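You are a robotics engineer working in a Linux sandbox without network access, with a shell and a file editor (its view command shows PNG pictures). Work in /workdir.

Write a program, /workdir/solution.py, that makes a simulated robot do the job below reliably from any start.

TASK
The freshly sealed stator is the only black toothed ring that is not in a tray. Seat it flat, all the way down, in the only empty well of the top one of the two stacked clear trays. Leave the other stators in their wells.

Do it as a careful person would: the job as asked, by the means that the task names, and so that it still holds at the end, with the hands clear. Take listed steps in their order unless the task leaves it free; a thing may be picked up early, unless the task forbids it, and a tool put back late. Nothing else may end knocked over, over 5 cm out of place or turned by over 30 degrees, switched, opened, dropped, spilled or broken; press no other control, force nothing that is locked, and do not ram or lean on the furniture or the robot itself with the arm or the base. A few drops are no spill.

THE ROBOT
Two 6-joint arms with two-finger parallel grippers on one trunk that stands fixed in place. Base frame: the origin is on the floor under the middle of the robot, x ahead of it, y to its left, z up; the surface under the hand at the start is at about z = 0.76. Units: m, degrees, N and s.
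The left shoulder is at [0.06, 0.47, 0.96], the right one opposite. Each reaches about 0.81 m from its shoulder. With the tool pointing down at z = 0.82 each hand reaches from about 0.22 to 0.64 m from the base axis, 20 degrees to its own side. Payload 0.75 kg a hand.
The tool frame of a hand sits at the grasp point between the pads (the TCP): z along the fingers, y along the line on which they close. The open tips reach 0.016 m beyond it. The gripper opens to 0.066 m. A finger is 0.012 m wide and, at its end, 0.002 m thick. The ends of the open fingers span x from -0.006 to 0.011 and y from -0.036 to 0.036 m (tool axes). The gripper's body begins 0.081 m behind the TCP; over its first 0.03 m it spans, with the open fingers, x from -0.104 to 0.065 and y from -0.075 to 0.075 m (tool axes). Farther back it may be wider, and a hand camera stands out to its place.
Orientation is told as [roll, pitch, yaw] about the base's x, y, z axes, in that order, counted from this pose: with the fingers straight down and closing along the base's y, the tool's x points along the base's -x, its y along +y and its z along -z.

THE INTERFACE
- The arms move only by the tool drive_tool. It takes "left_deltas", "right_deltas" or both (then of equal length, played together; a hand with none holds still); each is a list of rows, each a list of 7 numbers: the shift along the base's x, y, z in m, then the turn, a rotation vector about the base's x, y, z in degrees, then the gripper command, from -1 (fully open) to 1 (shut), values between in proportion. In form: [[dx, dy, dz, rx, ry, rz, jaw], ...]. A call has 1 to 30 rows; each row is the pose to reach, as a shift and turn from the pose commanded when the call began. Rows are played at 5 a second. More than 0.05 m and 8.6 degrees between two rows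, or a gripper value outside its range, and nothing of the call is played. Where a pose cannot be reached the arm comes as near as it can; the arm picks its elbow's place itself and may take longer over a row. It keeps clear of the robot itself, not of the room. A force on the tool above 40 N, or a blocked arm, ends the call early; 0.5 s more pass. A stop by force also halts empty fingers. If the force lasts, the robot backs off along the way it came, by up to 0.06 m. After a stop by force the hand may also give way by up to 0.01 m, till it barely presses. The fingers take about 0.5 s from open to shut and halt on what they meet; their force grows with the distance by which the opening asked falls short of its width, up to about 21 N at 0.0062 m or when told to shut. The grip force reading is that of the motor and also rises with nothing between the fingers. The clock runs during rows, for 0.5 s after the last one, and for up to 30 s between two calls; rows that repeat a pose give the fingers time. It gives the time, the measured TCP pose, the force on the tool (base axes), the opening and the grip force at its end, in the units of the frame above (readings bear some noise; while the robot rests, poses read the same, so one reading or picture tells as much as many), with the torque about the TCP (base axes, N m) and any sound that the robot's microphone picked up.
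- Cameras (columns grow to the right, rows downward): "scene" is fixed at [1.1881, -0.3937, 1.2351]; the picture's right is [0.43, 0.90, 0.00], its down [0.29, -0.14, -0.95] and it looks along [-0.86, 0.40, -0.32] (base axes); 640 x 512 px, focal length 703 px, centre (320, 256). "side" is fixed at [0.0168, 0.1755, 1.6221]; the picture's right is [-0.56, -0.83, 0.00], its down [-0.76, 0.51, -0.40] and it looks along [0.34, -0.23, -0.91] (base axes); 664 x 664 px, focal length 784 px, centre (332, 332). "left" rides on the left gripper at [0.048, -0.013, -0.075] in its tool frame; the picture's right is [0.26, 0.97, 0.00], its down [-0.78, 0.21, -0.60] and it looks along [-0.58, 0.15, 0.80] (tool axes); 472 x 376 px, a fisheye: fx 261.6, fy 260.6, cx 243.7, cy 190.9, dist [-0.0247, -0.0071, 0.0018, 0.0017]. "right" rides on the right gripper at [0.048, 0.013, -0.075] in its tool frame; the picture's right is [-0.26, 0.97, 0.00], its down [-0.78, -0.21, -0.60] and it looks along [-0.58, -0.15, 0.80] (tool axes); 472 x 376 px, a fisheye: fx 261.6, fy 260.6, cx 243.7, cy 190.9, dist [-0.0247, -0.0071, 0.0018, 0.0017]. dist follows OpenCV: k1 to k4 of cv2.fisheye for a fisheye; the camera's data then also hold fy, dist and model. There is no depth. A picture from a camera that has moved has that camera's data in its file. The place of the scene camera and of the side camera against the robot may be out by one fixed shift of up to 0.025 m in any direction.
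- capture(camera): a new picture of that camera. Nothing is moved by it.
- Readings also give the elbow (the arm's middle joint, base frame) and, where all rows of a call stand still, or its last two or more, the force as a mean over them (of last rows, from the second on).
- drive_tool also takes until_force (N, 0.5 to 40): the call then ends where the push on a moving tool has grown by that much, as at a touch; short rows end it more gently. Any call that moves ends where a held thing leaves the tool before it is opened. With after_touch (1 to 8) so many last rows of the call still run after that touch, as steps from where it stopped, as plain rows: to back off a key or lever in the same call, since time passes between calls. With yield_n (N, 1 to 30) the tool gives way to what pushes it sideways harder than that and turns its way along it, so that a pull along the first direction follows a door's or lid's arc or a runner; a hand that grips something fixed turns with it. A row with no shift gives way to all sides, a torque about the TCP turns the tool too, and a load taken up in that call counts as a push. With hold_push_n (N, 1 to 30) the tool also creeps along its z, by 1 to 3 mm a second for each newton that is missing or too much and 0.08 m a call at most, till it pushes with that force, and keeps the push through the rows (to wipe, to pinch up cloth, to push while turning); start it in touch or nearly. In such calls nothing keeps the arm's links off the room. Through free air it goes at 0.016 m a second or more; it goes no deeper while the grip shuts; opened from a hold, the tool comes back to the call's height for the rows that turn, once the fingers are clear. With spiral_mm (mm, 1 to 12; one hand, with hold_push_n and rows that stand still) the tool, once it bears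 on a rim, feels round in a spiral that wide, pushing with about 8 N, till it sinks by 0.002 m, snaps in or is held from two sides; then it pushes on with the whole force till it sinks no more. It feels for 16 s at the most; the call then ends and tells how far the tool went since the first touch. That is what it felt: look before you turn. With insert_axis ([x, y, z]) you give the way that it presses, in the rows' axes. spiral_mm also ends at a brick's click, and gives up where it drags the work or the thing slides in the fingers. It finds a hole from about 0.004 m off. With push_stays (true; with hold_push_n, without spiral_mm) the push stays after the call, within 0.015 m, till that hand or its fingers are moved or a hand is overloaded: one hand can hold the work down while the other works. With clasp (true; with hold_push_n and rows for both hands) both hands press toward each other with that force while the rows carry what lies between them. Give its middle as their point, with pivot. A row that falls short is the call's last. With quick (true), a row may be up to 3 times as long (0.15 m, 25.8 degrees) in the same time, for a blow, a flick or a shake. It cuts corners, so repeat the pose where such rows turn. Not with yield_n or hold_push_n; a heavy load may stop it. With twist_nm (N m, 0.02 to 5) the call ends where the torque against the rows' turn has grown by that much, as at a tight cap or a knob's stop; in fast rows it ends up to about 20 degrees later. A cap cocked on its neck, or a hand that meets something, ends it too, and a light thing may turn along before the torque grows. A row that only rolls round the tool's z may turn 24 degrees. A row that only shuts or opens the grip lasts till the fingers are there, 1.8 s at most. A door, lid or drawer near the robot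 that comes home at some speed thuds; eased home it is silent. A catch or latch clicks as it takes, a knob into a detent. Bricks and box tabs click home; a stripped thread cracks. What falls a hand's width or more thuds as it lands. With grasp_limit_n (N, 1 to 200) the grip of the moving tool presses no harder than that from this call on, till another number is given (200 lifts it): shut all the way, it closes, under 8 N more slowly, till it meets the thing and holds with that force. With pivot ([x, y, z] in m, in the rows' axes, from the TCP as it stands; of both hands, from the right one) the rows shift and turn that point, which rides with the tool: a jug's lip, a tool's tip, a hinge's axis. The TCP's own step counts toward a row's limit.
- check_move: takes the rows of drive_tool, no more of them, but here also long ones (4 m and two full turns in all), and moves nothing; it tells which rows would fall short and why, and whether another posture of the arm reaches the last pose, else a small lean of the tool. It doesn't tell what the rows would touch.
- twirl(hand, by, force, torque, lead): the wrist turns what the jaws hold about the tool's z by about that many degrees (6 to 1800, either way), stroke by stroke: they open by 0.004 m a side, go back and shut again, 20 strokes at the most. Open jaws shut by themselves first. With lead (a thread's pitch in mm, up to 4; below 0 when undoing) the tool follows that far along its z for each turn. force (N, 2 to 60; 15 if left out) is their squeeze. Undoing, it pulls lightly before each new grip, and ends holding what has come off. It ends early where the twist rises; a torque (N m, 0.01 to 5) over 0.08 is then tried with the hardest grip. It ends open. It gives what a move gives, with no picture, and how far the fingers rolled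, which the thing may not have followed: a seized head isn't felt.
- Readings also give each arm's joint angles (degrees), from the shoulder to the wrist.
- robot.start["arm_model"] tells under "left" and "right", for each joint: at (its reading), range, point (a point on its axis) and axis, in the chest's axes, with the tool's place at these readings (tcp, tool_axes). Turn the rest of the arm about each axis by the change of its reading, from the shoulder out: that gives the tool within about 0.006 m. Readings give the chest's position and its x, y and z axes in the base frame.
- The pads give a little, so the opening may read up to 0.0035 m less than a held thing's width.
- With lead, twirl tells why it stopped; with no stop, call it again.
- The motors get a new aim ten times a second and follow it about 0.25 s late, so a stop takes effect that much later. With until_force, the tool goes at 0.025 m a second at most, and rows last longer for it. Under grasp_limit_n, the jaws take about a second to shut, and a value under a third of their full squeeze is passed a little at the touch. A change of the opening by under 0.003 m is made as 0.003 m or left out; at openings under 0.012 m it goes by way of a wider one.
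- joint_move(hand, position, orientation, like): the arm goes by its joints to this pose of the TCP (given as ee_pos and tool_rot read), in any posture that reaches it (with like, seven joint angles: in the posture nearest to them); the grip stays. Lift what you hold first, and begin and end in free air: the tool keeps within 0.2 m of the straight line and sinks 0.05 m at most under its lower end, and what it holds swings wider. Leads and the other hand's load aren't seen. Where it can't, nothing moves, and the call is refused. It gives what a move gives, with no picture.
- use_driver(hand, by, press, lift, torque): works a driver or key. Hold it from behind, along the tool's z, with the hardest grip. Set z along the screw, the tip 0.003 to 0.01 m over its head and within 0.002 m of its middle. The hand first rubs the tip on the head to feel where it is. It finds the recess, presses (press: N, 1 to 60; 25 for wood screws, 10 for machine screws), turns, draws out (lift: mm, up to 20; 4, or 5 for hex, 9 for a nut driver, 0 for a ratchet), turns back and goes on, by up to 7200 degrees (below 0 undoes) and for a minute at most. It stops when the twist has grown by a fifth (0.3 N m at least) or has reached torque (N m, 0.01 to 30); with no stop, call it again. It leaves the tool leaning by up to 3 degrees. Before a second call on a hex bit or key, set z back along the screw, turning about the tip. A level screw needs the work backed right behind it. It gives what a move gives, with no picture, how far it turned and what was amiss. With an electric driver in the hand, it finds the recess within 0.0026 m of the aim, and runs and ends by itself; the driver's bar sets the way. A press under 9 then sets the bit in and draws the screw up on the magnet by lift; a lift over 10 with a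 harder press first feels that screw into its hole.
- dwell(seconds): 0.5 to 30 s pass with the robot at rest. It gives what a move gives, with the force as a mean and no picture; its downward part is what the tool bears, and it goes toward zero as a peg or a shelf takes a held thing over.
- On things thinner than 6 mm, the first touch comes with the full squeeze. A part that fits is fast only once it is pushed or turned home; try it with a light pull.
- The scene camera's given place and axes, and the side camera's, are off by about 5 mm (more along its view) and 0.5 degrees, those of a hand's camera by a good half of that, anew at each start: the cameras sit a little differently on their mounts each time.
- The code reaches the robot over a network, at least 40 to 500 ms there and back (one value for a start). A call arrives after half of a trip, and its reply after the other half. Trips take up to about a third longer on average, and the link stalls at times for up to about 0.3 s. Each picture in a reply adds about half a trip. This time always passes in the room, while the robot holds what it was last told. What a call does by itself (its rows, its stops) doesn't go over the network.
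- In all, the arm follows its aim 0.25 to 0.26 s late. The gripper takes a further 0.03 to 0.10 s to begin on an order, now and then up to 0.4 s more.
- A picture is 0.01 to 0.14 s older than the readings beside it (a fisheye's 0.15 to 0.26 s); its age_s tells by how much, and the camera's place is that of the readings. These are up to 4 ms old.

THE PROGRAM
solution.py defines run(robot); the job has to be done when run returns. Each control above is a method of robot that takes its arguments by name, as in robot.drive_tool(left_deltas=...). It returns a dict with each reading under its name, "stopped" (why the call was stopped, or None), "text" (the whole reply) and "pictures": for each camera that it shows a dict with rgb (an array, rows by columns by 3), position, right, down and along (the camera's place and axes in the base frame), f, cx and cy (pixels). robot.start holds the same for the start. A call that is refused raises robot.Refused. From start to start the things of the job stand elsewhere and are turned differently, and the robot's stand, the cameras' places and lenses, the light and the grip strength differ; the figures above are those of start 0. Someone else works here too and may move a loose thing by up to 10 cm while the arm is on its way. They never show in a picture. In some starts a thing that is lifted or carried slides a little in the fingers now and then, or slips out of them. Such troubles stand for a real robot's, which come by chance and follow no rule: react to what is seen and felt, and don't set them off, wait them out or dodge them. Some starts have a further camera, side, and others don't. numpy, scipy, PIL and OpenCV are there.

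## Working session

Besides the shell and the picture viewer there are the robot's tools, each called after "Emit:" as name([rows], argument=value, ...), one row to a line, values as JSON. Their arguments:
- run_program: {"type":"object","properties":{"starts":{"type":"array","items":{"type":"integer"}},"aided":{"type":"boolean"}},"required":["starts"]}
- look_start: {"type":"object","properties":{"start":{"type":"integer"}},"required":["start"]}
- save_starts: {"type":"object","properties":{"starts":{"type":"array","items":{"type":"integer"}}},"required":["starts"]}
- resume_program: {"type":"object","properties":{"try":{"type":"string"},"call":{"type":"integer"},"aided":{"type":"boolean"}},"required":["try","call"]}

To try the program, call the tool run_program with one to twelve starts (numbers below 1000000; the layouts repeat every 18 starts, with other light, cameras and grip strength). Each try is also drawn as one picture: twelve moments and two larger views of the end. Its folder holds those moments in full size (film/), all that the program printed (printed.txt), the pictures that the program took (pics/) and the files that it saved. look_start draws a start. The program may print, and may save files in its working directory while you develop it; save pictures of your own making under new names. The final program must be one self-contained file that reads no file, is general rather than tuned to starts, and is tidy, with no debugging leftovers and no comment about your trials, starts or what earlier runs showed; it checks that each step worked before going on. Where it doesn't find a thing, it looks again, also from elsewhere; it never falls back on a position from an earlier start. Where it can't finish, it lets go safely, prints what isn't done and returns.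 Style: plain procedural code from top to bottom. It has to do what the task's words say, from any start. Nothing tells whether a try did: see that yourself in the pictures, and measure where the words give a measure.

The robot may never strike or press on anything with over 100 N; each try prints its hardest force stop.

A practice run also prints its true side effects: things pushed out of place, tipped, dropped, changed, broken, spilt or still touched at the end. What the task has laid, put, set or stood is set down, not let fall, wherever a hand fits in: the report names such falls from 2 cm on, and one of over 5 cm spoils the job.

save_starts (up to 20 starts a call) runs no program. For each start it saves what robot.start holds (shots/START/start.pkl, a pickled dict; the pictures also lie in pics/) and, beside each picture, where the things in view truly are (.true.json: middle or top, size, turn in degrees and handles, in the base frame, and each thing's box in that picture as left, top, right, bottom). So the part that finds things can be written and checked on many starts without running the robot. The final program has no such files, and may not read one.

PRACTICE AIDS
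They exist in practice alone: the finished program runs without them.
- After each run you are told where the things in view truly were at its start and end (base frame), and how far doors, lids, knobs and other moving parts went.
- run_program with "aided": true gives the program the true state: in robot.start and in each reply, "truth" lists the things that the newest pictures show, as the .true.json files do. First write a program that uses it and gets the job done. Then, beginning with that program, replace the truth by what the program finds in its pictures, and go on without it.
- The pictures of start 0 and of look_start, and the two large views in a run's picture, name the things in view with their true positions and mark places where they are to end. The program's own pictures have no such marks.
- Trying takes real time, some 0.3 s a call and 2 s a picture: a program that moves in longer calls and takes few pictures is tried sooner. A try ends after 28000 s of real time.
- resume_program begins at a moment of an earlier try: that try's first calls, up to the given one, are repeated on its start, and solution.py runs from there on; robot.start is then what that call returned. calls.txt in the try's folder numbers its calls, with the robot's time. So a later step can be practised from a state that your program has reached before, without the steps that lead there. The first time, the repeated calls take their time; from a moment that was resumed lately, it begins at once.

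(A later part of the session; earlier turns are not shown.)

```bash
cd /workdir; ls; wc -l main.py; sed -n 1,420p main.py
```

```text
D.pkl
D2.pkl
a1.py
a2.py
a3.py
a4.py
a5.py
a6.py
camoff.pkl
dev.py
exp1.py
exp2.py
exp3.py
far.py
lib.py
main.py
model.py
montage.py
motion.py
motion_dev.py
pics
plan.py
pv.py
runs
shots
solution.py
start0
t1.py
t10.py
t11.py
t12.py
t13.py
t14.py
t2.py
t3.py
t4.py
t5.py
t6.py
t7.py
t8.py
t9.py
tmp
trace.py
vision.py
821 main.py
"""Seats the loose stator in the empty well of the upper tray.

Stators are found by fitting a drawn model to the pictures. The clear tray is read from the grid that
its stators form. The loose stator is pinched by its wall, one finger in the bore and one on a pole
shoe, and lowered into the well until it bears. Lengths are in m unless a comment says mm.
"""
from itertools import chain, permutations, product

import cv2
import numpy as np
from numpy.linalg import norm
from scipy.ndimage import map_coordinates, maximum_filter
from scipy.spatial.transform import Rotation

UP = np.array([0.0, 0.0, 1.0])
DOWNWARD = np.diag([-1.0, 1.0, -1.0])  # tool axes with the fingers straight down
SIDE = {"left": 1, "right": -1}
OTHER = {"left": "right", "right": "left"}

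BENCH = 0.76
HALF_HEIGHT = 0.013  # of a stator
HUB_TOP = 0.0085  # above a stator's middle
WALL = 0.025  # from a stator's axis to the middle of its wall
TRAY_RIM = 0.07  # from the outer wells to the tray's edge
TRAY_TOP = 0.021  # above the middle of a seated stator
PATCH = 112  # side of the square in which a stator is fitted, mm
DARK = 10
MATCH = 0.48  # least correlation that counts as a stator

OPEN, READY = 0.066, 0.044  # finger gaps
EASY_REACH, FULL_REACH = 0.548, 0.585  # shoulder to wrist; a straighter arm reads its friction as force
PLAY = np.radians([0.2, 1.1, 0.5, 0.2, 0.3, 0.25])  # how far friction lets each joint trail its command
REST = (0.27, 0.30, 1.0)  # places of the left hand; those of the right are mirrored
LOOKOUTS = [(0.32, 0.14, 1.04), (0.26, 0.04, 1.0), (0.40, 0.14, 1.0), (0.38, 0.28, 1.06), (0.23, 0.24, 1.06)]

# One finger in tool axes, y counted from its pad.
TIP = np.array([[-1.6, 0, 16.5], [8.1, 0, 16.5], [8.1, 2, 16.5]]) / 1000
TIP_EDGES = [(TIP[0] + [-0.0126, 0.0035, -0.035], TIP[0]), (TIP[0], TIP[1]),
             (TIP[2], TIP[2] + [0.0069, 0.0157, -0.035])]
FINGER = np.vstack([TIP, np.array([[-28, 7, -57], [-28, 40, -57], [19, 5, -40], [19, 27, -40]]) / 1000])
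KNUCKLE = np.array([[23, 5, -42], [23, 27, -42], [27, 6, -52], [27, 27, -52], [18, 6, -75],
                    [18, 31, -75], [-28, 7, -57], [-28, 7, -75]]) / 1000
BODY = np.array(list(product((-0.104, 0.065), (-0.075, 0.0, 0.075), [-0.081])))


def turn(vector):
    return Rotation.from_rotvec(vector).as_matrix()


def angle_between(axes, other):
    return np.degrees(Rotation.from_matrix(axes @ other.T).magnitude())


def alignment(start, end):
    """The shortest turn that takes one unit vector to another."""
    axis = np.cross(start, end)
    return turn(axis * np.arctan2(norm(axis), start @ end) / (norm(axis) + 1e-12))


def blur(image, sigma):
    return cv2.GaussianBlur(image, (0, 0), sigma)


# ---------------------------------------------------------------- pictures

def make_view(picture):
    """A picture with its camera's axes, its grey levels and the mask of its usable pixels."""
    grey = np.sqrt(np.asarray(picture["rgb"], np.float32).mean(2))
    rows, columns = np.indices(grey.shape)
    clear = np.hypot(columns - picture["cx"], rows - picture["cy"]) < (picture["f"] if "dist" in picture else np.inf)
    axes = np.array([picture["right"], picture["down"], picture["along"]], float).T
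    return dict(picture, position=np.array(picture["position"], float), axes=axes, grey=grey, clear=np.float32(clear))


def pixels(view, points):
    q = (np.asarray(points) - view["position"]) @ view["axes"]
    if "dist" in view:
        radius = np.hypot(q[..., 0], q[..., 1]) + 1e-9
        angle = np.arctan2(radius, q[..., 2])
        scale = angle * np.polyval([*view["dist"][::-1], 1.0], angle ** 2) / radius
    else:
        scale = 1 / np.maximum(q[..., 2], 1e-3)
    return np.stack([view["f"] * scale * q[..., 0] + view["cx"],
                     view.get("fy", view["f"]) * scale * q[..., 1] + view["cy"]], -1)


def sample(view, points):
    uv = np.float32(pixels(view, points))
    return cv2.remap(view["grey"], uv, None, cv2.INTER_LINEAR), cv2.remap(view["clear"], uv, None, cv2.INTER_NEAREST)


def hide(view, corners):
    """Masks out the convex solid with these corners."""
    mix = np.linspace(0, 1, 8)[:, None, None, None]
    points = (corners[:, None] * mix + corners[None] * (1 - mix)).reshape(-1, 3)
    outline = cv2.convexHull(np.int32(np.round(pixels(view, points))))
    cv2.fillConvexPoly(view["clear"], outline, 0)
    cv2.polylines(view["clear"], [outline], True, 0, 6)


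def fit_mount(view, gap):
    """How far a hand camera sits from its given place, from the finger tips in a view in tool axes.

    Also gives the share of the tips' outline that was found.
    """
    grey = blur(np.log(view["grey"] ** 2 + 15), 1.0)
    along = np.linspace(0.12, 0.88, 14)[:, None]
    edges = [((np.array(edge) + [0, gap / 2, 0]) * [1, side, 1], side) for side in (-1, 1) for edge in TIP_EDGES]
    points = np.vstack([a + (b - a) * along for (a, b), _ in edges])
    ahead = np.vstack([a + (b - a) * (along + 0.01) for (a, b), _ in edges])
    sides = np.repeat([side for _, side in edges], len(along))[:, None]
    shift = np.zeros(3)
    for reach in (16, 12, 8, 5, 3, 2):
        uv = pixels(view, points - shift)
        way = pixels(view, ahead - shift) - uv
        out = sides * way[:, ::-1] * [1, -1] / norm(way, axis=1)[:, None]
        steps = np.arange(-reach, reach + 0.05, 0.1)
        line = uv[:, None] + steps[:, None] * out[:, None]
        outer, inner = (map_coordinates(grey, (line + s * out[:, None]).T[::-1], order=1).T for s in (1, -1))
        miss, trust = steps[(outer - inner).argmax(1)], np.clip((outer - inner).max(1) / 0.4 - 0.4, 0, 1)
        slope = np.stack([((pixels(view, points - shift - d) - uv) * out).sum(1) for d in np.eye(3) * 0.001], 1)
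        step = np.zeros(3)
        for _ in range(10):
            weight = trust / np.hypot(1, (miss - slope @ step) / (0.3 * reach))
            step = np.linalg.lstsq(np.vstack([slope * weight[:, None], np.eye(3) * 0.2]),
                                   np.r_[miss * weight, -shift * 200], rcond=None)[0]
        shift = shift + step * 0.001
    return shift, np.mean((np.abs(miss) < 1) & (trust > 0.3))


# ---------------------------------------------------------------- stators in a picture

def stator_slices():
    """The stator as level slices of shade and cover, at 1 mm a pixel. Its wound pole lies along x."""
    y, x = np.indices((257, 257), np.float32) / 2 - 64
    r, angle = np.hypot(x, y), np.arctan2(y, x)
    folded = (angle + np.pi / 8) % (np.pi / 4) - np.pi / 8
    u, v = r * np.cos(folded), np.abs(r * np.sin(folded))
    wound = np.abs(angle) < np.pi / 8
    ear_u, ear_v = np.abs(r * np.cos(angle + 3 * np.pi / 8)), np.abs(r * np.sin(angle + 3 * np.pi / 8))
    ear = np.hypot(ear_u - 19.3, ear_v)
    plate = (r < 17.5) | (ear < 4.0) | ((0.73 * ear_u + 0.68 * ear_v < 17.5) & (ear_u > 9.6) & (ear_u < 19.2))
    hub, core = (u < 25) & (r > 13.5), ~wound & (v < 4.9) & (u > 24) & (r < 36.5)
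    shoe = ~wound & (r > 35.5) & (r < 38.5) & (v < 9.9)
    slices = [(0.0, np.dstack([12 + 1.7 * (r < 27) - 5.4 / (1 + np.exp((r - 36.5) / 3)), 1 + 0 * r]))]
    for z in (0.5, 3, 5.5, 8, 10.5, 13, 15.5, 18, 20, 21.5, 24, 26):
        shade = np.zeros_like(r)
        shade[wound & (u > 24) & (u < 38.3) & (np.hypot(v, z - 13) < 12.3)] = 6.1
        if 5 < z < 21:
            shade[hub | core] = 4.3
            shade[hub & (r < 16.4)] = 6.0
        if z == 21.5:
            shade[hub | core] = 6.5
            shade[hub & plate] = 10.6
            shade[ear < 2.2] = 2.6
        shade[shoe] = 6.4 if z == 26 else 4.3
        shade[shoe & (r > 37.2) & (2 < z < 22)] = 9.5
        slices.append((z, np.dstack([shade, shade > 0])))
    return [(z / 1000 - HALF_HEIGHT, blur(np.float32(layer), 0.9)[::2, ::2].copy()) for z, layer in slices]


SLICES = stator_slices()


def cut_patch(view, place):
    """The picture round a place as a plain lens aimed at it would show it, at 1 mm a pixel."""
    distance = norm(place - view["position"])
    sight = (place - view["position"]) / distance
    across = np.cross(view["axes"][:, 1], sight)
    across /= norm(across)
    frame = np.array([across, np.cross(sight, across), sight])
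    lens = np.array([[distance * 1000, 0, PATCH / 2], [0, distance * 1000, PATCH / 2], [0, 0, 1]]) @ frame
    down, right = np.indices((PATCH, PATCH)) - PATCH / 2
    grey, clear = sample(view, place + np.dstack([right, down]) @ frame[:2] / 1000)
    disc = np.hypot(down, right) < 48
    return dict(grey=grey, clear=clear * disc, cover=clear[disc].mean(), frame=frame, lens=lens,
                eye=view["position"], distance=distance, softness=1100 * distance / view["f"])


def draw_stator(patch, place, axes):
    image = 0
    for height, layer in SLICES:
        origin = place - patch["eye"] + axes @ [-0.064, -0.064, height]
        warp = patch["lens"] @ np.column_stack([axes[:, 0] / 1000, axes[:, 1] / 1000, origin])
        seen = cv2.warpPerspective(layer, warp, (PATCH, PATCH), borderMode=cv2.BORDER_REPLICATE)
        image = image * (1 - seen[..., 1]) + seen[..., 0]
    return blur(image, patch["softness"])


def detail(image, clear, sigma):
    """The band of detail that is compared, free of grain and of slow changes in light."""
    fine, broad = (blur(np.float32(image * clear), s) / (blur(clear, s) + 1e-6) for s in (sigma, 3 + 2 * sigma))
    return (fine - broad) * clear


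def spins(axes, degrees):
    return [axes @ turn(UP * angle) for angle in np.radians(degrees)]


def search_stator(view, place, choices, reach):
    """The best place and axes among these axes and the shifts across the view (up to reach, mm)."""
    patch = cut_patch(view, place)
    seen, clear = np.pad(detail(patch["grey"], patch["clear"], 1.5), reach), np.pad(patch["clear"], reach)
    trials = []
    for axes in choices:
        drawn = detail(draw_stator(patch, place, axes), np.ones_like(patch["clear"]), 1.5)
        match = cv2.matchTemplate(seen, drawn, cv2.TM_CCORR)
        match /= np.sqrt(np.abs(cv2.matchTemplate(clear, drawn ** 2, cv2.TM_CCORR)) + 1)
        _, score, _, at = cv2.minMaxLoc(match)
        trials.append((score, place + np.subtract(at, reach) @ patch["frame"][:2] / 1000, axes))
    return max(trials, key=lambda trial: trial[0])[1:]


def refine_stator(view, place, axes, sigma, tilt):
    """Robust least squares on a stator's place and spin, and on its tilt if asked."""
    patch = cut_patch(view, place)
    if patch["cover"] < 0.3:
        return dict(place=place, axes=axes, score=0.0, cover=patch["cover"])
    used = patch["clear"] > 0
    units = np.zeros((6, 6))
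    units[:3, :3] = patch["frame"] * [[0.0005], [0.0005], [0.01 * patch["distance"]]]
    units[3:, 3:] = 0.02 * axes.T[::-1]
    units = units[:6 if tilt else 4]

    def model(change):
        drawn = draw_stator(patch, place + change[:3], turn(change[3:]) @ axes)
        return detail(drawn, patch["clear"], sigma)[used]

    change = np.zeros(6)
    seen, drawn = detail(patch["grey"], patch["clear"], sigma)[used], model(change)
    slopes = np.stack([model(unit) - drawn for unit in units], 1)
    for _ in range(4):
        weight, basis = np.ones(len(seen)), np.column_stack([slopes, drawn])
        for _ in range(2):
            step = np.linalg.lstsq(basis * weight[:, None], seen * weight, rcond=None)[0]
            weight = 1 / np.hypot(1, (seen - basis @ step) / (0.7 * seen.std() + 1e-6))
        change = change + np.clip(step[:-1] / max(step[-1], 0.2), -3, 3) @ units
        drawn = model(change)
    score = seen @ drawn / (norm(seen) * norm(drawn) + 1e-6)
    return dict(place=place + change[:3], axes=turn(change[3:]) @ axes, score=score, cover=patch["cover"])


def track_stator(view, place, axes, tilt=True):
    """The stator that is near this place and these axes, or None."""
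    place, axes = search_stator(view, place, spins(axes, range(-20, 21, 10)), 12)
    fit = dict(place=place, axes=axes)
    for sigma in (2.2, 1.4, 0.8):
        fit = refine_stator(view, fit["place"], fit["axes"], sigma, tilt)
    return fit if fit["score"] > MATCH else None


def fit_stator(view, place, normals=(UP,), tilt=False):
    """The stator of unknown spin that is near this place and faces about one of these ways, or None."""
    choices = [axes for normal in normals for axes in spins(alignment(UP, normal), range(0, 180, 15))]
    rough = refine_stator(view, *search_stator(view, place, choices, 12), 2.5, tilt)
    if rough["score"] < 0.35:
        return None
    return track_stator(view, *search_stator(view, rough["place"], spins(rough["axes"], range(0, 360, 15)), 4), tilt)


def ring_spots(view, height):
    """Places at this height where a bright hub plate lies within a dark ring, the likeliest first."""
    xs, ys = np.arange(0.08, 0.85, 0.002), np.arange(-0.62, 0.62, 0.002)
    grid = np.stack([*np.meshgrid(xs, ys, indexing="ij"), np.full((len(xs), len(ys)), height + HUB_TOP)], -1)
    grey, clear = sample(view, grid)
    sight = grid - view["position"]
    clear = clear * (-sight[..., 2] > 0.25 * norm(sight, axis=2))
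    r = np.hypot(*(np.indices((49, 49)) - 24)) * 2
    shape = np.interp(r, [12, 13.5, 16.5, 20, 35, 43], [0, 1, 1, -0.6, -0.6, 0.2])
    window = ((r > 12) & (r < 46)) * (16 / np.maximum(r, 16)) ** 2

    def total(image, kernel):
        weights = np.float32(kernel * window / window.sum())
        return cv2.filter2D(np.float32(image * clear), -1, weights, borderType=cv2.BORDER_CONSTANT)

    share = np.maximum(total(1, 1), 1e-3)
    mean_grey, mean_shape = total(grey, 1) / share, total(1, shape) / share
    spread = (total(grey ** 2, 1) / share - mean_grey ** 2 + 0.15) * (total(1, shape ** 2) / share - mean_shape ** 2)
    match = (total(grey, shape) / share - mean_grey * mean_shape) / np.sqrt(np.maximum(spread, 1e-6)) * (share > 0.45)
    ring, around = (r > 20) & (r < 35), r > 41
    dark = total(grey, ring) * total(1, around) < DARK * total(grey, around) * total(1, ring)
    peaks = (match == maximum_filter(match, 25)) & (match > 0.28) & dark
    return grid[peaks][np.argsort(-match[peaks])[:40]] - UP * HUB_TOP


def find_stators(view, height):
    found = []
    for place in ring_spots(view, height):
        fit = fit_stator(view, place)
        if fit and all(norm(fit["place"] - known["place"]) > 0.02 for known in found):
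            found.append(fit)
    return found


# ---------------------------------------------------------------- arms

def tool_pose(rig, hand):
    """The TCP and the tool's axes, freed of the lean that the readings don't show."""
    axes = Rotation.from_euler("xyz", rig["now"][hand + "_tool_rot"], degrees=True).as_matrix() @ DOWNWARD
    return np.array(rig["now"][hand + "_ee_pos"], float), rig[hand]["lean"] @ axes


def pose_error(rig, hand, position, axes):
    here, present = tool_pose(rig, hand)
    return np.r_[position - here, Rotation.from_matrix(axes @ present.T).as_rotvec()]


def finger_gap(rig, hand):
    return rig["now"][hand + "_finger_gap"]


def stretch(rig, hand, position, axes):
    """How far the wrist is from the shoulder with the tool in this pose."""
    model = rig[hand]["model"]
    shoulder = np.add(rig["now"]["chest position"], model["point"][1])
    return norm(position - axes[:, 2] * norm(np.subtract(model["tcp"], model["point"][5])) - shoulder)


def wrist_allows(hand, axes):
    """Keeps the tool within a half turn that the wrist can always cross."""
    return angle_between(axes, turn(-UP * SIDE[hand] * np.radians(40)) @ DOWNWARD) < 88


def jacobian(model, joints):
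    spin, offset, lines = np.eye(3), np.zeros(3), []
    for index, angle in zip((0, 1, 3, 4, 5, 6), joints):
        axis, point = np.array(model["axis"][index]), np.array(model["point"][index])
        lines.append((spin @ axis, spin @ point + offset))
        local = turn(axis * (angle - np.radians(model["at"][index])))
        spin, offset = spin @ local, offset + spin @ (point - local @ point)
    tcp = spin @ model["tcp"] + offset
    return np.array([np.r_[np.cross(axis, tcp - point), axis] for axis, point in lines]).T


def play_rows(rig, hand, rows):
    """Plays shifts and turns (radians) of the commanded pose. Tells whether they ran to their end."""
    deltas = [[*row[:3], *np.degrees(row[3:]), 1 - 2 * rig[hand]["gap"] / OPEN] for row in rows]
    rig["now"].update(rig["robot"].drive_tool(**{hand + "_deltas": deltas}))
    if rig["now"]["stopped"]:
        rig[hand]["lead"] = 0 * PLAY
    return not rig["now"]["stopped"]


def drive(rig, hand, position, axes, pace=0.025):
    """One straight move, each joint's command led by its play. Tells whether it ran to its end."""
    arm = rig[hand]
    way = pose_error(rig, hand, position, axes)
    count = int(np.ceil(max(norm(way[:3]) / pace, norm(way[3:]) / 0.1, 1)))
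    joints = np.radians(np.delete(rig["now"][hand + "_joint angles"], 2))
    lead, rows = arm["lead"], []
    for number in range(1, min(count, 28) + 2):
        rates = jacobian(arm["model"], joints)
        step = np.linalg.pinv(rates, rcond=0.01) @ way / count
        joints = joints + step * (number <= count)
        lead = np.clip(lead + np.clip(10 * step, -PLAY, PLAY), -PLAY, PLAY)
        rows.append(way * min(number / count, 1) + rates @ (lead - arm["lead"]))
    arm["lead"] = lead
    return play_rows(rig, hand, rows)


def move(rig, hand, position, axes, within=0.004, pace=0.025):
    """Drives until the readings are this near the pose. Gives up if a move is stopped or far short."""
    for _ in range(3):
        if not drive(rig, hand, position, axes, pace):
            return False
        error = pose_error(rig, hand, position, axes)
        if norm(error[:3]) < within and norm(error[3:]) < 0.02 + 4 * within:
            break
    return norm(error[:3]) < within + 0.005


def travel(rig, hand, position, axes=DOWNWARD, within=0.015):
    """Takes the empty hand through free air, straight up first if it is low."""
    here, present = tool_pose(rig, hand)
    if here[2] < BENCH + 0.11:
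        move(rig, hand, np.r_[here[:2], BENCH + 0.125], present, 0.012, 0.015)
    if norm(pose_error(rig, hand, position, axes) * [1, 1, 1, 0.2, 0.2, 0.2]) < within:
        return True
    return move(rig, hand, position, axes, within) or move(rig, hand, position, axes, within)


def own_side(hand, place):
    return np.multiply(place, [1, SIDE[hand], 1])


def set_gap(rig, hand, gap):
    if gap != rig[hand]["gap"]:
        rig[hand]["gap"] = gap
        play_rows(rig, hand, np.zeros((4, 6)))


def hand_view(rig, hand, picture):
    """A hand camera's view from where the camera truly sits, with the fingers masked out."""
    arm, gap = rig[hand], finger_gap(rig, hand)
    view = dict(make_view(picture), position=arm["given_eye"], axes=arm["sight"])
    if gap > OPEN - 0.001 and arm["mount_seen"] < 0.9:
        shift, seen = fit_mount(view, gap)
        if seen > arm["mount_seen"]:
            arm.update(eye=arm["given_eye"] + shift, mount_seen=seen)
    view["position"] = arm["eye"]
    for side, part in product((-1, 1), (FINGER, KNUCKLE)):
        hide(view, (part + [0, gap / 2, 0]) * [1, side, 1])
    axes = np.array([picture["right"], picture["down"], picture["along"]]).T @ arm["sight"].T
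    position = picture["position"] - axes @ arm["given_eye"]
    axes = arm["lean"] @ axes
    return dict(view, position=position + axes @ arm["eye"], axes=axes @ arm["sight"], tcp=position)


def look(rig, camera):
    picture = rig["robot"].capture(camera=camera)["pictures"][camera]
    return hand_view(rig, camera, picture) if camera in SIDE else make_view(picture)


def make_rig(robot):
    """The newest readings, and what is known of each arm and its camera."""
    rig = dict(robot=robot, now=dict(robot.start))
    for hand in SIDE:
        rig[hand] = dict(model=robot.start["arm_model"][hand], lead=0 * PLAY, gap=OPEN, lean=np.eye(3), mount_seen=0.3)
        picture = robot.start["pictures"][hand]
        position, axes = tool_pose(rig, hand)
```

```bash
cd /workdir; sed -n 420,900p main.py
```

```text
        position, axes = tool_pose(rig, hand)
        view = make_view(picture)
        eye = (view["position"] - position) @ axes
        rig[hand].update(given_eye=eye, eye=eye, sight=axes.T @ view["axes"])
        hand_view(rig, hand, picture)
    return rig


# ---------------------------------------------------------------- the tray

def fit_grid(places):
    """The level, square-cornered grid on which most of the places lie: origin, steps and taken cells."""
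    best = None
    for origin, first, second in permutations(places, 3):
        steps = np.array([first - origin, second - origin])
        sizes = norm(steps, axis=1)
        if sizes.min() < 0.085 or sizes.max() > 0.14 or np.cross(*steps)[2] < 0.985 * sizes.prod():
            continue
        for _ in range(2):
            cells = np.round((places - origin) @ np.linalg.pinv(steps))
            misses = norm(origin + cells @ steps - places, axis=1)
            near = misses < 0.013
            grid = np.linalg.lstsq(np.c_[np.ones(near.sum()), cells[near]], places[near], rcond=None)[0]
            origin, steps = grid[0], grid[1:]
        merit = near.sum() - 50 * misses[near].mean()
        if near.sum() >= 5 and (best is None or merit > best[0]):
            best = (merit, origin, steps, cells[near])
    return best and best[1:]


def looks_empty(view, place, dark):
    """Whether the well at this place is in view and much brighter than a stator."""
    grey, clear = sample(view, ring_of(place))
    return clear.mean() > 0.7 and np.percentile(grey[clear > 0], 20) > 1.25 * dark


def ring_of(place):
    """Points on the dark top of a stator that lies flat at this place."""
    r, angle = np.meshgrid(np.linspace(0.022, 0.034, 4), np.radians(np.arange(0, 360, 5)))
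    return place + np.dstack([r * np.cos(angle), r * np.sin(angle), np.full(r.shape, HUB_TOP)])


def read_tray(view, stators):
    """The tray from the stators in a view, if their grid has just one empty cell; else None."""
    grid = fit_grid(np.array([stator["place"] for stator in stators]))
    if grid is None:
        return None
    origin, steps, taken = grid
    dark = np.median([np.median(sample(view, ring_of(origin + cell @ steps))[0]) for cell in taken])
    cells = np.array(list(product(*(np.arange(low, high + 1) for low, high in zip(taken.min(0), taken.max(0))))))
    empty = [cell for cell in cells
             if norm(taken - cell, axis=1).min() > 0 and looks_empty(view, origin + cell @ steps, dark)]
    if len(empty) != 1:
        return None
    normal = np.cross(*steps) / norm(np.cross(*steps))
    return dict(well=origin + empty[0] @ steps, steps=steps, normal=normal, cells=cells - empty[0])


def level(rig, hand, view, tray, stators):
    """Turns the hand's frame about its TCP so that the tray is level, and all that was seen with it."""
    fix = alignment(tray["normal"], UP)
    rig[hand]["lean"] = fix @ rig[hand]["lean"]
    tray.update(well=view["tcp"] + fix @ (tray["well"] - view["tcp"]), steps=tray["steps"] @ fix.T, normal=UP)
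    for thing, key in [(view, "position")] + [(stator, "place") for stator in stators]:
        thing.update({key: view["tcp"] + fix @ (thing[key] - view["tcp"]), "axes": fix @ thing["axes"]})


def beyond_wells(tray, points):
    """How far the points lie outside the rectangle of the wells' middles."""
    index = (points - tray["well"])[..., :2] @ np.linalg.inv(tray["steps"][:, :2])
    over = np.maximum(tray["cells"].min(0) - index, index - tray["cells"].max(0))
    return (over * norm(tray["steps"], axis=1)).max(-1)


def neighbours(tray):
    """Places of the other stators in the tray, the nearest to the well first."""
    offsets = tray["cells"] @ tray["steps"]
    return tray["well"] + offsets[np.argsort(norm(offsets, axis=1))[1:]]


def sweep(rig, hands):
    """Takes the hands to one lookout after another and yields each time a hand stands at one."""
    for place, hand in product(LOOKOUTS, hands):
        travel(rig, OTHER[hand], own_side(OTHER[hand], REST))
        travel(rig, hand, own_side(hand, place))
        yield hand


def find_tray(rig):
    """The tray and the hand that is to serve it, or None."""
    for hand in chain(["right"], sweep(rig, ("right", "left"))):
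        view = look(rig, hand)
        tray = read_tray(view, find_stators(view, BENCH + 0.035))
        if tray:
            level(rig, hand, view, tray, [])
            return dict(tray, hand="left" if tray["well"][1] > 0 else "right")
    return None


def follow_tray(view, tray):
    """Corrects the tray's pose by the well's neighbours in a close view. Tells how many were seen."""
    rows, misses = [np.diag([1 / 0.01] * 3 + [1 / 0.025] * 3)], [np.zeros(6)]
    for place in neighbours(tray)[:7]:
        fit = fit_stator(view, place, [tray["normal"]])
        if fit and norm(fit["place"] - place) < 0.03:
            patch = cut_patch(view, place)
            doubt = np.array([[0.002], [0.002], [0.02 * patch["distance"]]]) / fit["cover"] ** 2
            rows.append(patch["frame"] / doubt @ np.c_[np.eye(3), np.cross(np.eye(3), place - view["tcp"]).T])
            misses.append(patch["frame"] / doubt @ (fit["place"] - place))
    change = np.linalg.lstsq(np.vstack(rows), np.concatenate(misses), rcond=None)[0]
    spin = turn(change[3:])
    tray.update(well=view["tcp"] + spin @ (tray["well"] - view["tcp"]) + change[:3],
                steps=tray["steps"] @ spin.T, normal=spin @ tray["normal"])
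    return len(rows) - 1


# ---------------------------------------------------------------- the sealed stator

def is_sealed(rig, view, tray, stator, margin):
    """Whether a stator is none of those that the trays hold; margin allows for the view's error."""
    place = stator["place"]
    if beyond_wells(tray, place) > margin + 0.02:
        return min(stretch(rig, hand, place, DOWNWARD) for hand in SIDE) < 0.75
    sight = (place - view["position"]) / norm(place - view["position"])
    in_line = norm(np.cross(neighbours(tray) - place, sight), axis=1).min() < margin
    height = place[2] - tray["well"][2]
    return stator["cover"] > 0.8 and height > (margin if in_line else -0.015)


def is_seated(tray, stator):
    offset = stator["place"] - tray["well"]
    flat = stator["axes"][:, 2] @ tray["normal"] > np.cos(np.radians(7))
    return flat and norm(offset[:2]) < 0.013 and -0.01 < offset @ tray["normal"] < 0.004


def sealed_among(rig, view, tray, stators, margin):
    """The sealed stator among those of a view, with its tilt, or None."""
    for stator in sorted(stators, key=lambda fit: -fit["score"]):
        if is_sealed(rig, view, tray, stator, margin):
            return track_stator(view, stator["place"], stator["axes"])
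    return None


def overlook(rig, tray):
    """Looks down on the well, reads the tray anew and gives the sealed stator if that view shows it."""
    hand = tray["hand"]
    travel(rig, OTHER[hand], own_side(OTHER[hand], REST))
    travel(rig, hand, tray["well"] + own_side(hand, (-0.07, 0.02, 0.22)))
    view = look(rig, hand)
    stators = find_stators(view, BENCH + 0.035)
    anew = read_tray(view, stators)
    if anew and len(anew["cells"]) >= len(tray["cells"]):
        tray.update(anew)
    else:
        follow_tray(view, tray)
    level(rig, hand, view, tray, stators)
    return sealed_among(rig, view, tray, stators, 0.02)


def find_sealed(rig, tray):
    """The sealed stator from over the tray, else from any camera, else from the lookouts; or None."""
    stator = overlook(rig, tray)
    cameras = [camera for camera in rig["robot"].start["pictures"] if camera != tray["hand"]]
    cameras.sort(key=lambda camera: camera not in SIDE)
    for camera in [] if stator else chain(cameras, sweep(rig, (OTHER[tray["hand"]], tray["hand"]))):
        view = look(rig, camera)
        stator = sealed_among(rig, view, tray, find_stators(view, BENCH + HALF_HEIGHT), 0.05)
        if stator:
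            break
    return stator


# ---------------------------------------------------------------- picking up

def grip_pose(stator, grip, height=0.0):
    """The tool's pose for a grip that is given in the stator's axes, this far above it."""
    return stator["place"] + stator["axes"] @ (grip["position"] + UP * height), stator["axes"] @ grip["axes"]


def tray_clearance(tray, position, axes):
    """How far the ready fingers and the gripper's body stay from the tray, beside it or above it."""
    share = np.linspace(0, 1, 8)[:, None, None]
    finger = (FINGER[1] * (1 - share) + FINGER[3:] * share).reshape(-1, 3) + [0, READY / 2, 0]
    points = position + np.vstack([finger, finger * [1, -1, 1], BODY]) @ axes.T
    return np.maximum(beyond_wells(tray, points) - TRAY_RIM, points[:, 2] - tray["well"][2] - TRAY_TOP).min()


def plan_grip(rig, hand, tray, stator, reach):
    """The easiest pinch on a bare pole within this reach, or None. A lean about the pads gains reach."""
    on_tray = beyond_wells(tray, stator["place"]) < TRAY_RIM
    grips = []
    for pole, finger, lean in product(range(1, 8), (-1, 1), range(-20, 21, 5)):
        out = turn(UP * pole * np.pi / 4)[:, 0]
        axes = turn(out * np.radians(lean)) @ np.column_stack([np.cross(UP, out * finger), out * finger, -UP])
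        grip = dict(position=out * WALL + UP * 0.002 - axes @ [0.003, 0, 0.0095], axes=axes)
        position, axes = grip_pose(stator, grip)
        needed = stretch(rig, hand, position + UP * 0.08, axes)
        room = 1.0 if on_tray else tray_clearance(tray, position, axes)
        if needed < reach and room > 0.002 and wrist_allows(hand, axes):
            cost = abs(lean) / 10 + (max(needed - 0.52, 0) / 0.02) ** 2 + max(0.02 - room, 0) / 0.005
            cost += 1.5 * (finger != SIDE[hand]) + angle_between(axes, tool_pose(rig, hand)[1]) / 90
            grips.append((cost, grip))
    return min(grips, key=lambda entry: entry[0])[1] if grips else None


def choose_hand(rig, tray, stator):
    """The hand that serves the tray if it reaches the stator with ease, else the other; or None."""
    near, far = tray["hand"], OTHER[tray["hand"]]
    for hand, reach in ((near, EASY_REACH), (far, EASY_REACH), (near, FULL_REACH), (far, FULL_REACH)):
        if plan_grip(rig, hand, tray, stator, reach):
            return hand, reach
    return None, None


def held_stator(rig, hand, held):
    """Looks at the stator in the fingers and notes how it lies in tool axes. Gives the view, or None if it is gone."""
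    if not 0.018 < finger_gap(rig, hand) < 0.034:
        return None
    view = look(rig, hand)
    position, axes = tool_pose(rig, hand)
    fit = track_stator(view, position + axes @ held["place"], axes @ held["axes"])
    if fit:
        held.update(place=(fit["place"] - position) @ axes, axes=axes.T @ fit["axes"])
    rim = [[0.042 * np.cos(a), 0.042 * np.sin(a), z] for a in np.radians(range(0, 360, 20)) for z in (-0.013, 0.013)]
    hide(view, position + (held["place"] + rim @ held["axes"].T) @ axes.T)
    held["outlook"] = dict(view, position=rig[hand]["eye"], axes=rig[hand]["sight"])
    return view


def pick_up(rig, hand, tray, stator, reach):
    """Pinches the stator's wall, looking at it on the way down. Gives its pose in tool axes, or None."""
    travel(rig, OTHER[hand], own_side(OTHER[hand], REST))
    position, axes = grip_pose(stator, plan_grip(rig, hand, tray, stator, reach))
    if not travel(rig, hand, position + UP * 0.05 - axes[:, 2] * 0.06, axes, 0.01):
        return None
    view = look(rig, hand)
    stator = (fit_stator(view, stator["place"], [stator["axes"][:, 2]], True)
              or sealed_among(rig, view, tray, find_stators(view, BENCH + HALF_HEIGHT), 0.04))
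    grip = stator and plan_grip(rig, hand, tray, stator, reach + 0.008)
    if not grip:
        return None
    set_gap(rig, hand, READY)
    position, axes = grip_pose(stator, grip, 0.09)
    if norm(pose_error(rig, hand, position, axes)[:2]) > 0.025 and not move(rig, hand, position, axes, 0.01):
        return None
    for height in (0.055, 0.028, 0.028, 0.028):
        if not move(rig, hand, *grip_pose(stator, grip, height), 0.003, 0.015):
            return None
        stator = track_stator(look(rig, hand), stator["place"], stator["axes"])
        if stator is None:
            return None
        miss = pose_error(rig, hand, *grip_pose(stator, grip))[:3] @ stator["axes"]
        if height < 0.03 and norm(miss[:2]) < 0.0035:
            break
    for _ in range(2):
        drive(rig, hand, *grip_pose(stator, grip), 0.008)
        stator = track_stator(look(rig, hand), stator["place"], stator["axes"])
        if stator is None:
            return None
        miss = pose_error(rig, hand, *grip_pose(stator, grip))[:3] @ stator["axes"]
        if miss[2] > -0.003:
            break
    if norm(miss[:2]) > 0.007 or miss[2] < -0.006:
        return None
    set_gap(rig, hand, 0.0)
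    held = dict(place=-grip["position"] @ grip["axes"], axes=grip["axes"].T)
    if held_stator(rig, hand, held):
        return held
    set_gap(rig, hand, READY)
    return None


# ---------------------------------------------------------------- carrying and setting down

def carry_pose(held, place, axes, normal=UP):
    """The tool's pose nearest these axes that has the held stator at this place, square to the normal."""
    axes = alignment(axes @ held["axes"][:, 2], normal) @ axes
    return place - axes @ held["place"], axes


def headings(rig, hand, held, place):
    """The tool's poses that have the held stator at this place, each with the effort that it takes."""
    present = tool_pose(rig, hand)[1]
    choices = []
    for spin in np.radians(np.arange(-180, 180, 10)):
        position, axes = carry_pose(held, place, turn(UP * spin) @ present)
        strain = (max(stretch(rig, hand, position + UP * 0.06, axes) - 0.52, 0) / 0.02) ** 2
        if spin == 0 or wrist_allows(hand, axes):
            choices.append((strain + abs(spin) / 5, position, axes))
    return choices


def neighbours_in_view(tray, held, position, axes):
    """How many of the well's neighbours the camera would see past the fingers and the held stator."""
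    rings = [(ring_of(place) - position) @ axes for place in neighbours(tray)[:5]]
    return sum(sample(held["outlook"], ring)[1].mean() ** 2 for ring in rings)


def carry(rig, hand, held, place, axes, within, normal=UP):
    """Brings the held stator to a place, allowing for slides. Gives the last view, or None if it is lost."""
    for _ in range(3):
        move(rig, hand, *carry_pose(held, place, axes, normal), within, 0.015)
        view = held_stator(rig, hand, held)
        if view is None or norm(pose_error(rig, hand, *carry_pose(held, place, axes, normal))[:3]) < within + 0.004:
            break
    return view


def held_place(rig, hand, held):
    position, axes = tool_pose(rig, hand)
    return position + axes @ held["place"]


def lift(rig, hand, held, height):
    place = held_place(rig, hand, held)
    return carry(rig, hand, held, np.r_[place[:2], max(height, place[2] + 0.03)], tool_pose(rig, hand)[1], 0.008)


def lower(rig, hand, held, place, axes, normal=UP):
    """Lowers the held stator onto a place until it bears, then takes the push off it."""
    for height in (0.012, -0.005, -0.011, -0.017, -0.023):
        position, aim = carry_pose(held, place + UP * height, axes, normal)
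        if not drive(rig, hand, position, aim, 0.007):
            return
        short = pose_error(rig, hand, position, aim)
        if -short[2] > (0.007 if height > 0 else 0.003):
            play_rows(rig, hand, [-short / 2, -short])
            return


def let_go(rig, hand):
    """Opens the fingers a little, so that neither pushes anything, and draws them straight out."""
    set_gap(rig, hand, max(finger_gap(rig, hand) + 0.007, 0.034))
    position, axes = tool_pose(rig, hand)
    move(rig, hand, position + UP * 0.045, axes, 0.012, 0.01)


def spot_beside(rig, tray, place):
    """A spot on the bench along the tray's side toward this place, as near both shoulders as can be."""
    wells = tray["well"] + tray["cells"] @ tray["steps"]
    outward = max((sign * step / norm(step) for step in tray["steps"] for sign in (-1, 1)),
                  key=lambda way: place @ way - (wells @ way).max())
    spots = [np.r_[spot[:2], BENCH + HALF_HEIGHT] for spot in wells + outward * (TRAY_RIM + 0.075)
             if beyond_wells(tray, spot) > TRAY_RIM]
    return min(spots, key=lambda spot: max(stretch(rig, hand, spot, DOWNWARD) for hand in SIDE))


def put_on_bench(rig, hand, tray, held, spot):
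    """Sets the held stator down at a spot on the bench."""
    on_tray = beyond_wells(tray, held_place(rig, hand, held)) < TRAY_RIM + 0.05
    height = tray["well"][2] + 0.06 if on_tray else spot[2] + 0.04
    _, _, axes = min(headings(rig, hand, held, spot),
                     key=lambda pose: pose[0] + max(0.02 - tray_clearance(tray, *pose[1:]), 0) / 0.005)
    if lift(rig, hand, held, height) and carry(rig, hand, held, np.r_[spot[:2], height], axes, 0.006):
        lower(rig, hand, held, spot, axes)


def put_in_well(rig, hand, tray, held):
    """Lowers the held stator to the floor of the well. Tells whether the hand may open now."""
    _, _, axes = min(headings(rig, hand, held, tray["well"]),
                     key=lambda pose: pose[0] - neighbours_in_view(tray, held, pose[1] + UP * 0.05, pose[2]))
    for _ in range(3):
        if not lift(rig, hand, held, tray["well"][2] + 0.06):
            return True
        for height, within in ((0.06, 0.008), (0.045, 0.003)):
            view = carry(rig, hand, held, tray["well"] + UP * height, axes, within, tray["normal"])
            if view is None:
                return True
            seen = follow_tray(view, tray)
        if not seen:
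            return False
        lower(rig, hand, held, tray["well"], axes, tray["normal"])
        if held_stator(rig, hand, held) is None or held_place(rig, hand, held)[2] < tray["well"][2] + 0.007:
            return True
    return False


def run(robot):
    rig = make_rig(robot)
    tray = find_tray(rig)
    if tray is None:
        print("Not done: found no tray of stators with one empty well.")
        return
    for tries_left in range(10, -1, -1):
        stator = find_sealed(rig, tray)
        if stator is None:
            print("Not done: the sealed stator is nowhere to be seen.")
            return
        if is_seated(tray, stator):
            print("Done: the sealed stator lies flat in the well, level with its neighbours.")
            return
        hand, reach = choose_hand(rig, tray, stator)
        if hand is None or not tries_left:
            print("Not done: the sealed stator is not seated", "and is out of reach." if hand is None else "yet.")
            return
        held = pick_up(rig, hand, tray, stator, reach)
        if held:
            if hand != tray["hand"] or not put_in_well(rig, hand, tray, held):
                put_on_bench(rig, hand, tray, held, spot_beside(rig, tray, own_side(OTHER[tray["hand"]], REST)))
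            let_go(rig, hand)
        travel(rig, hand, own_side(hand, LOOKOUTS[0]))
        set_gap(rig, hand, OPEN)
```

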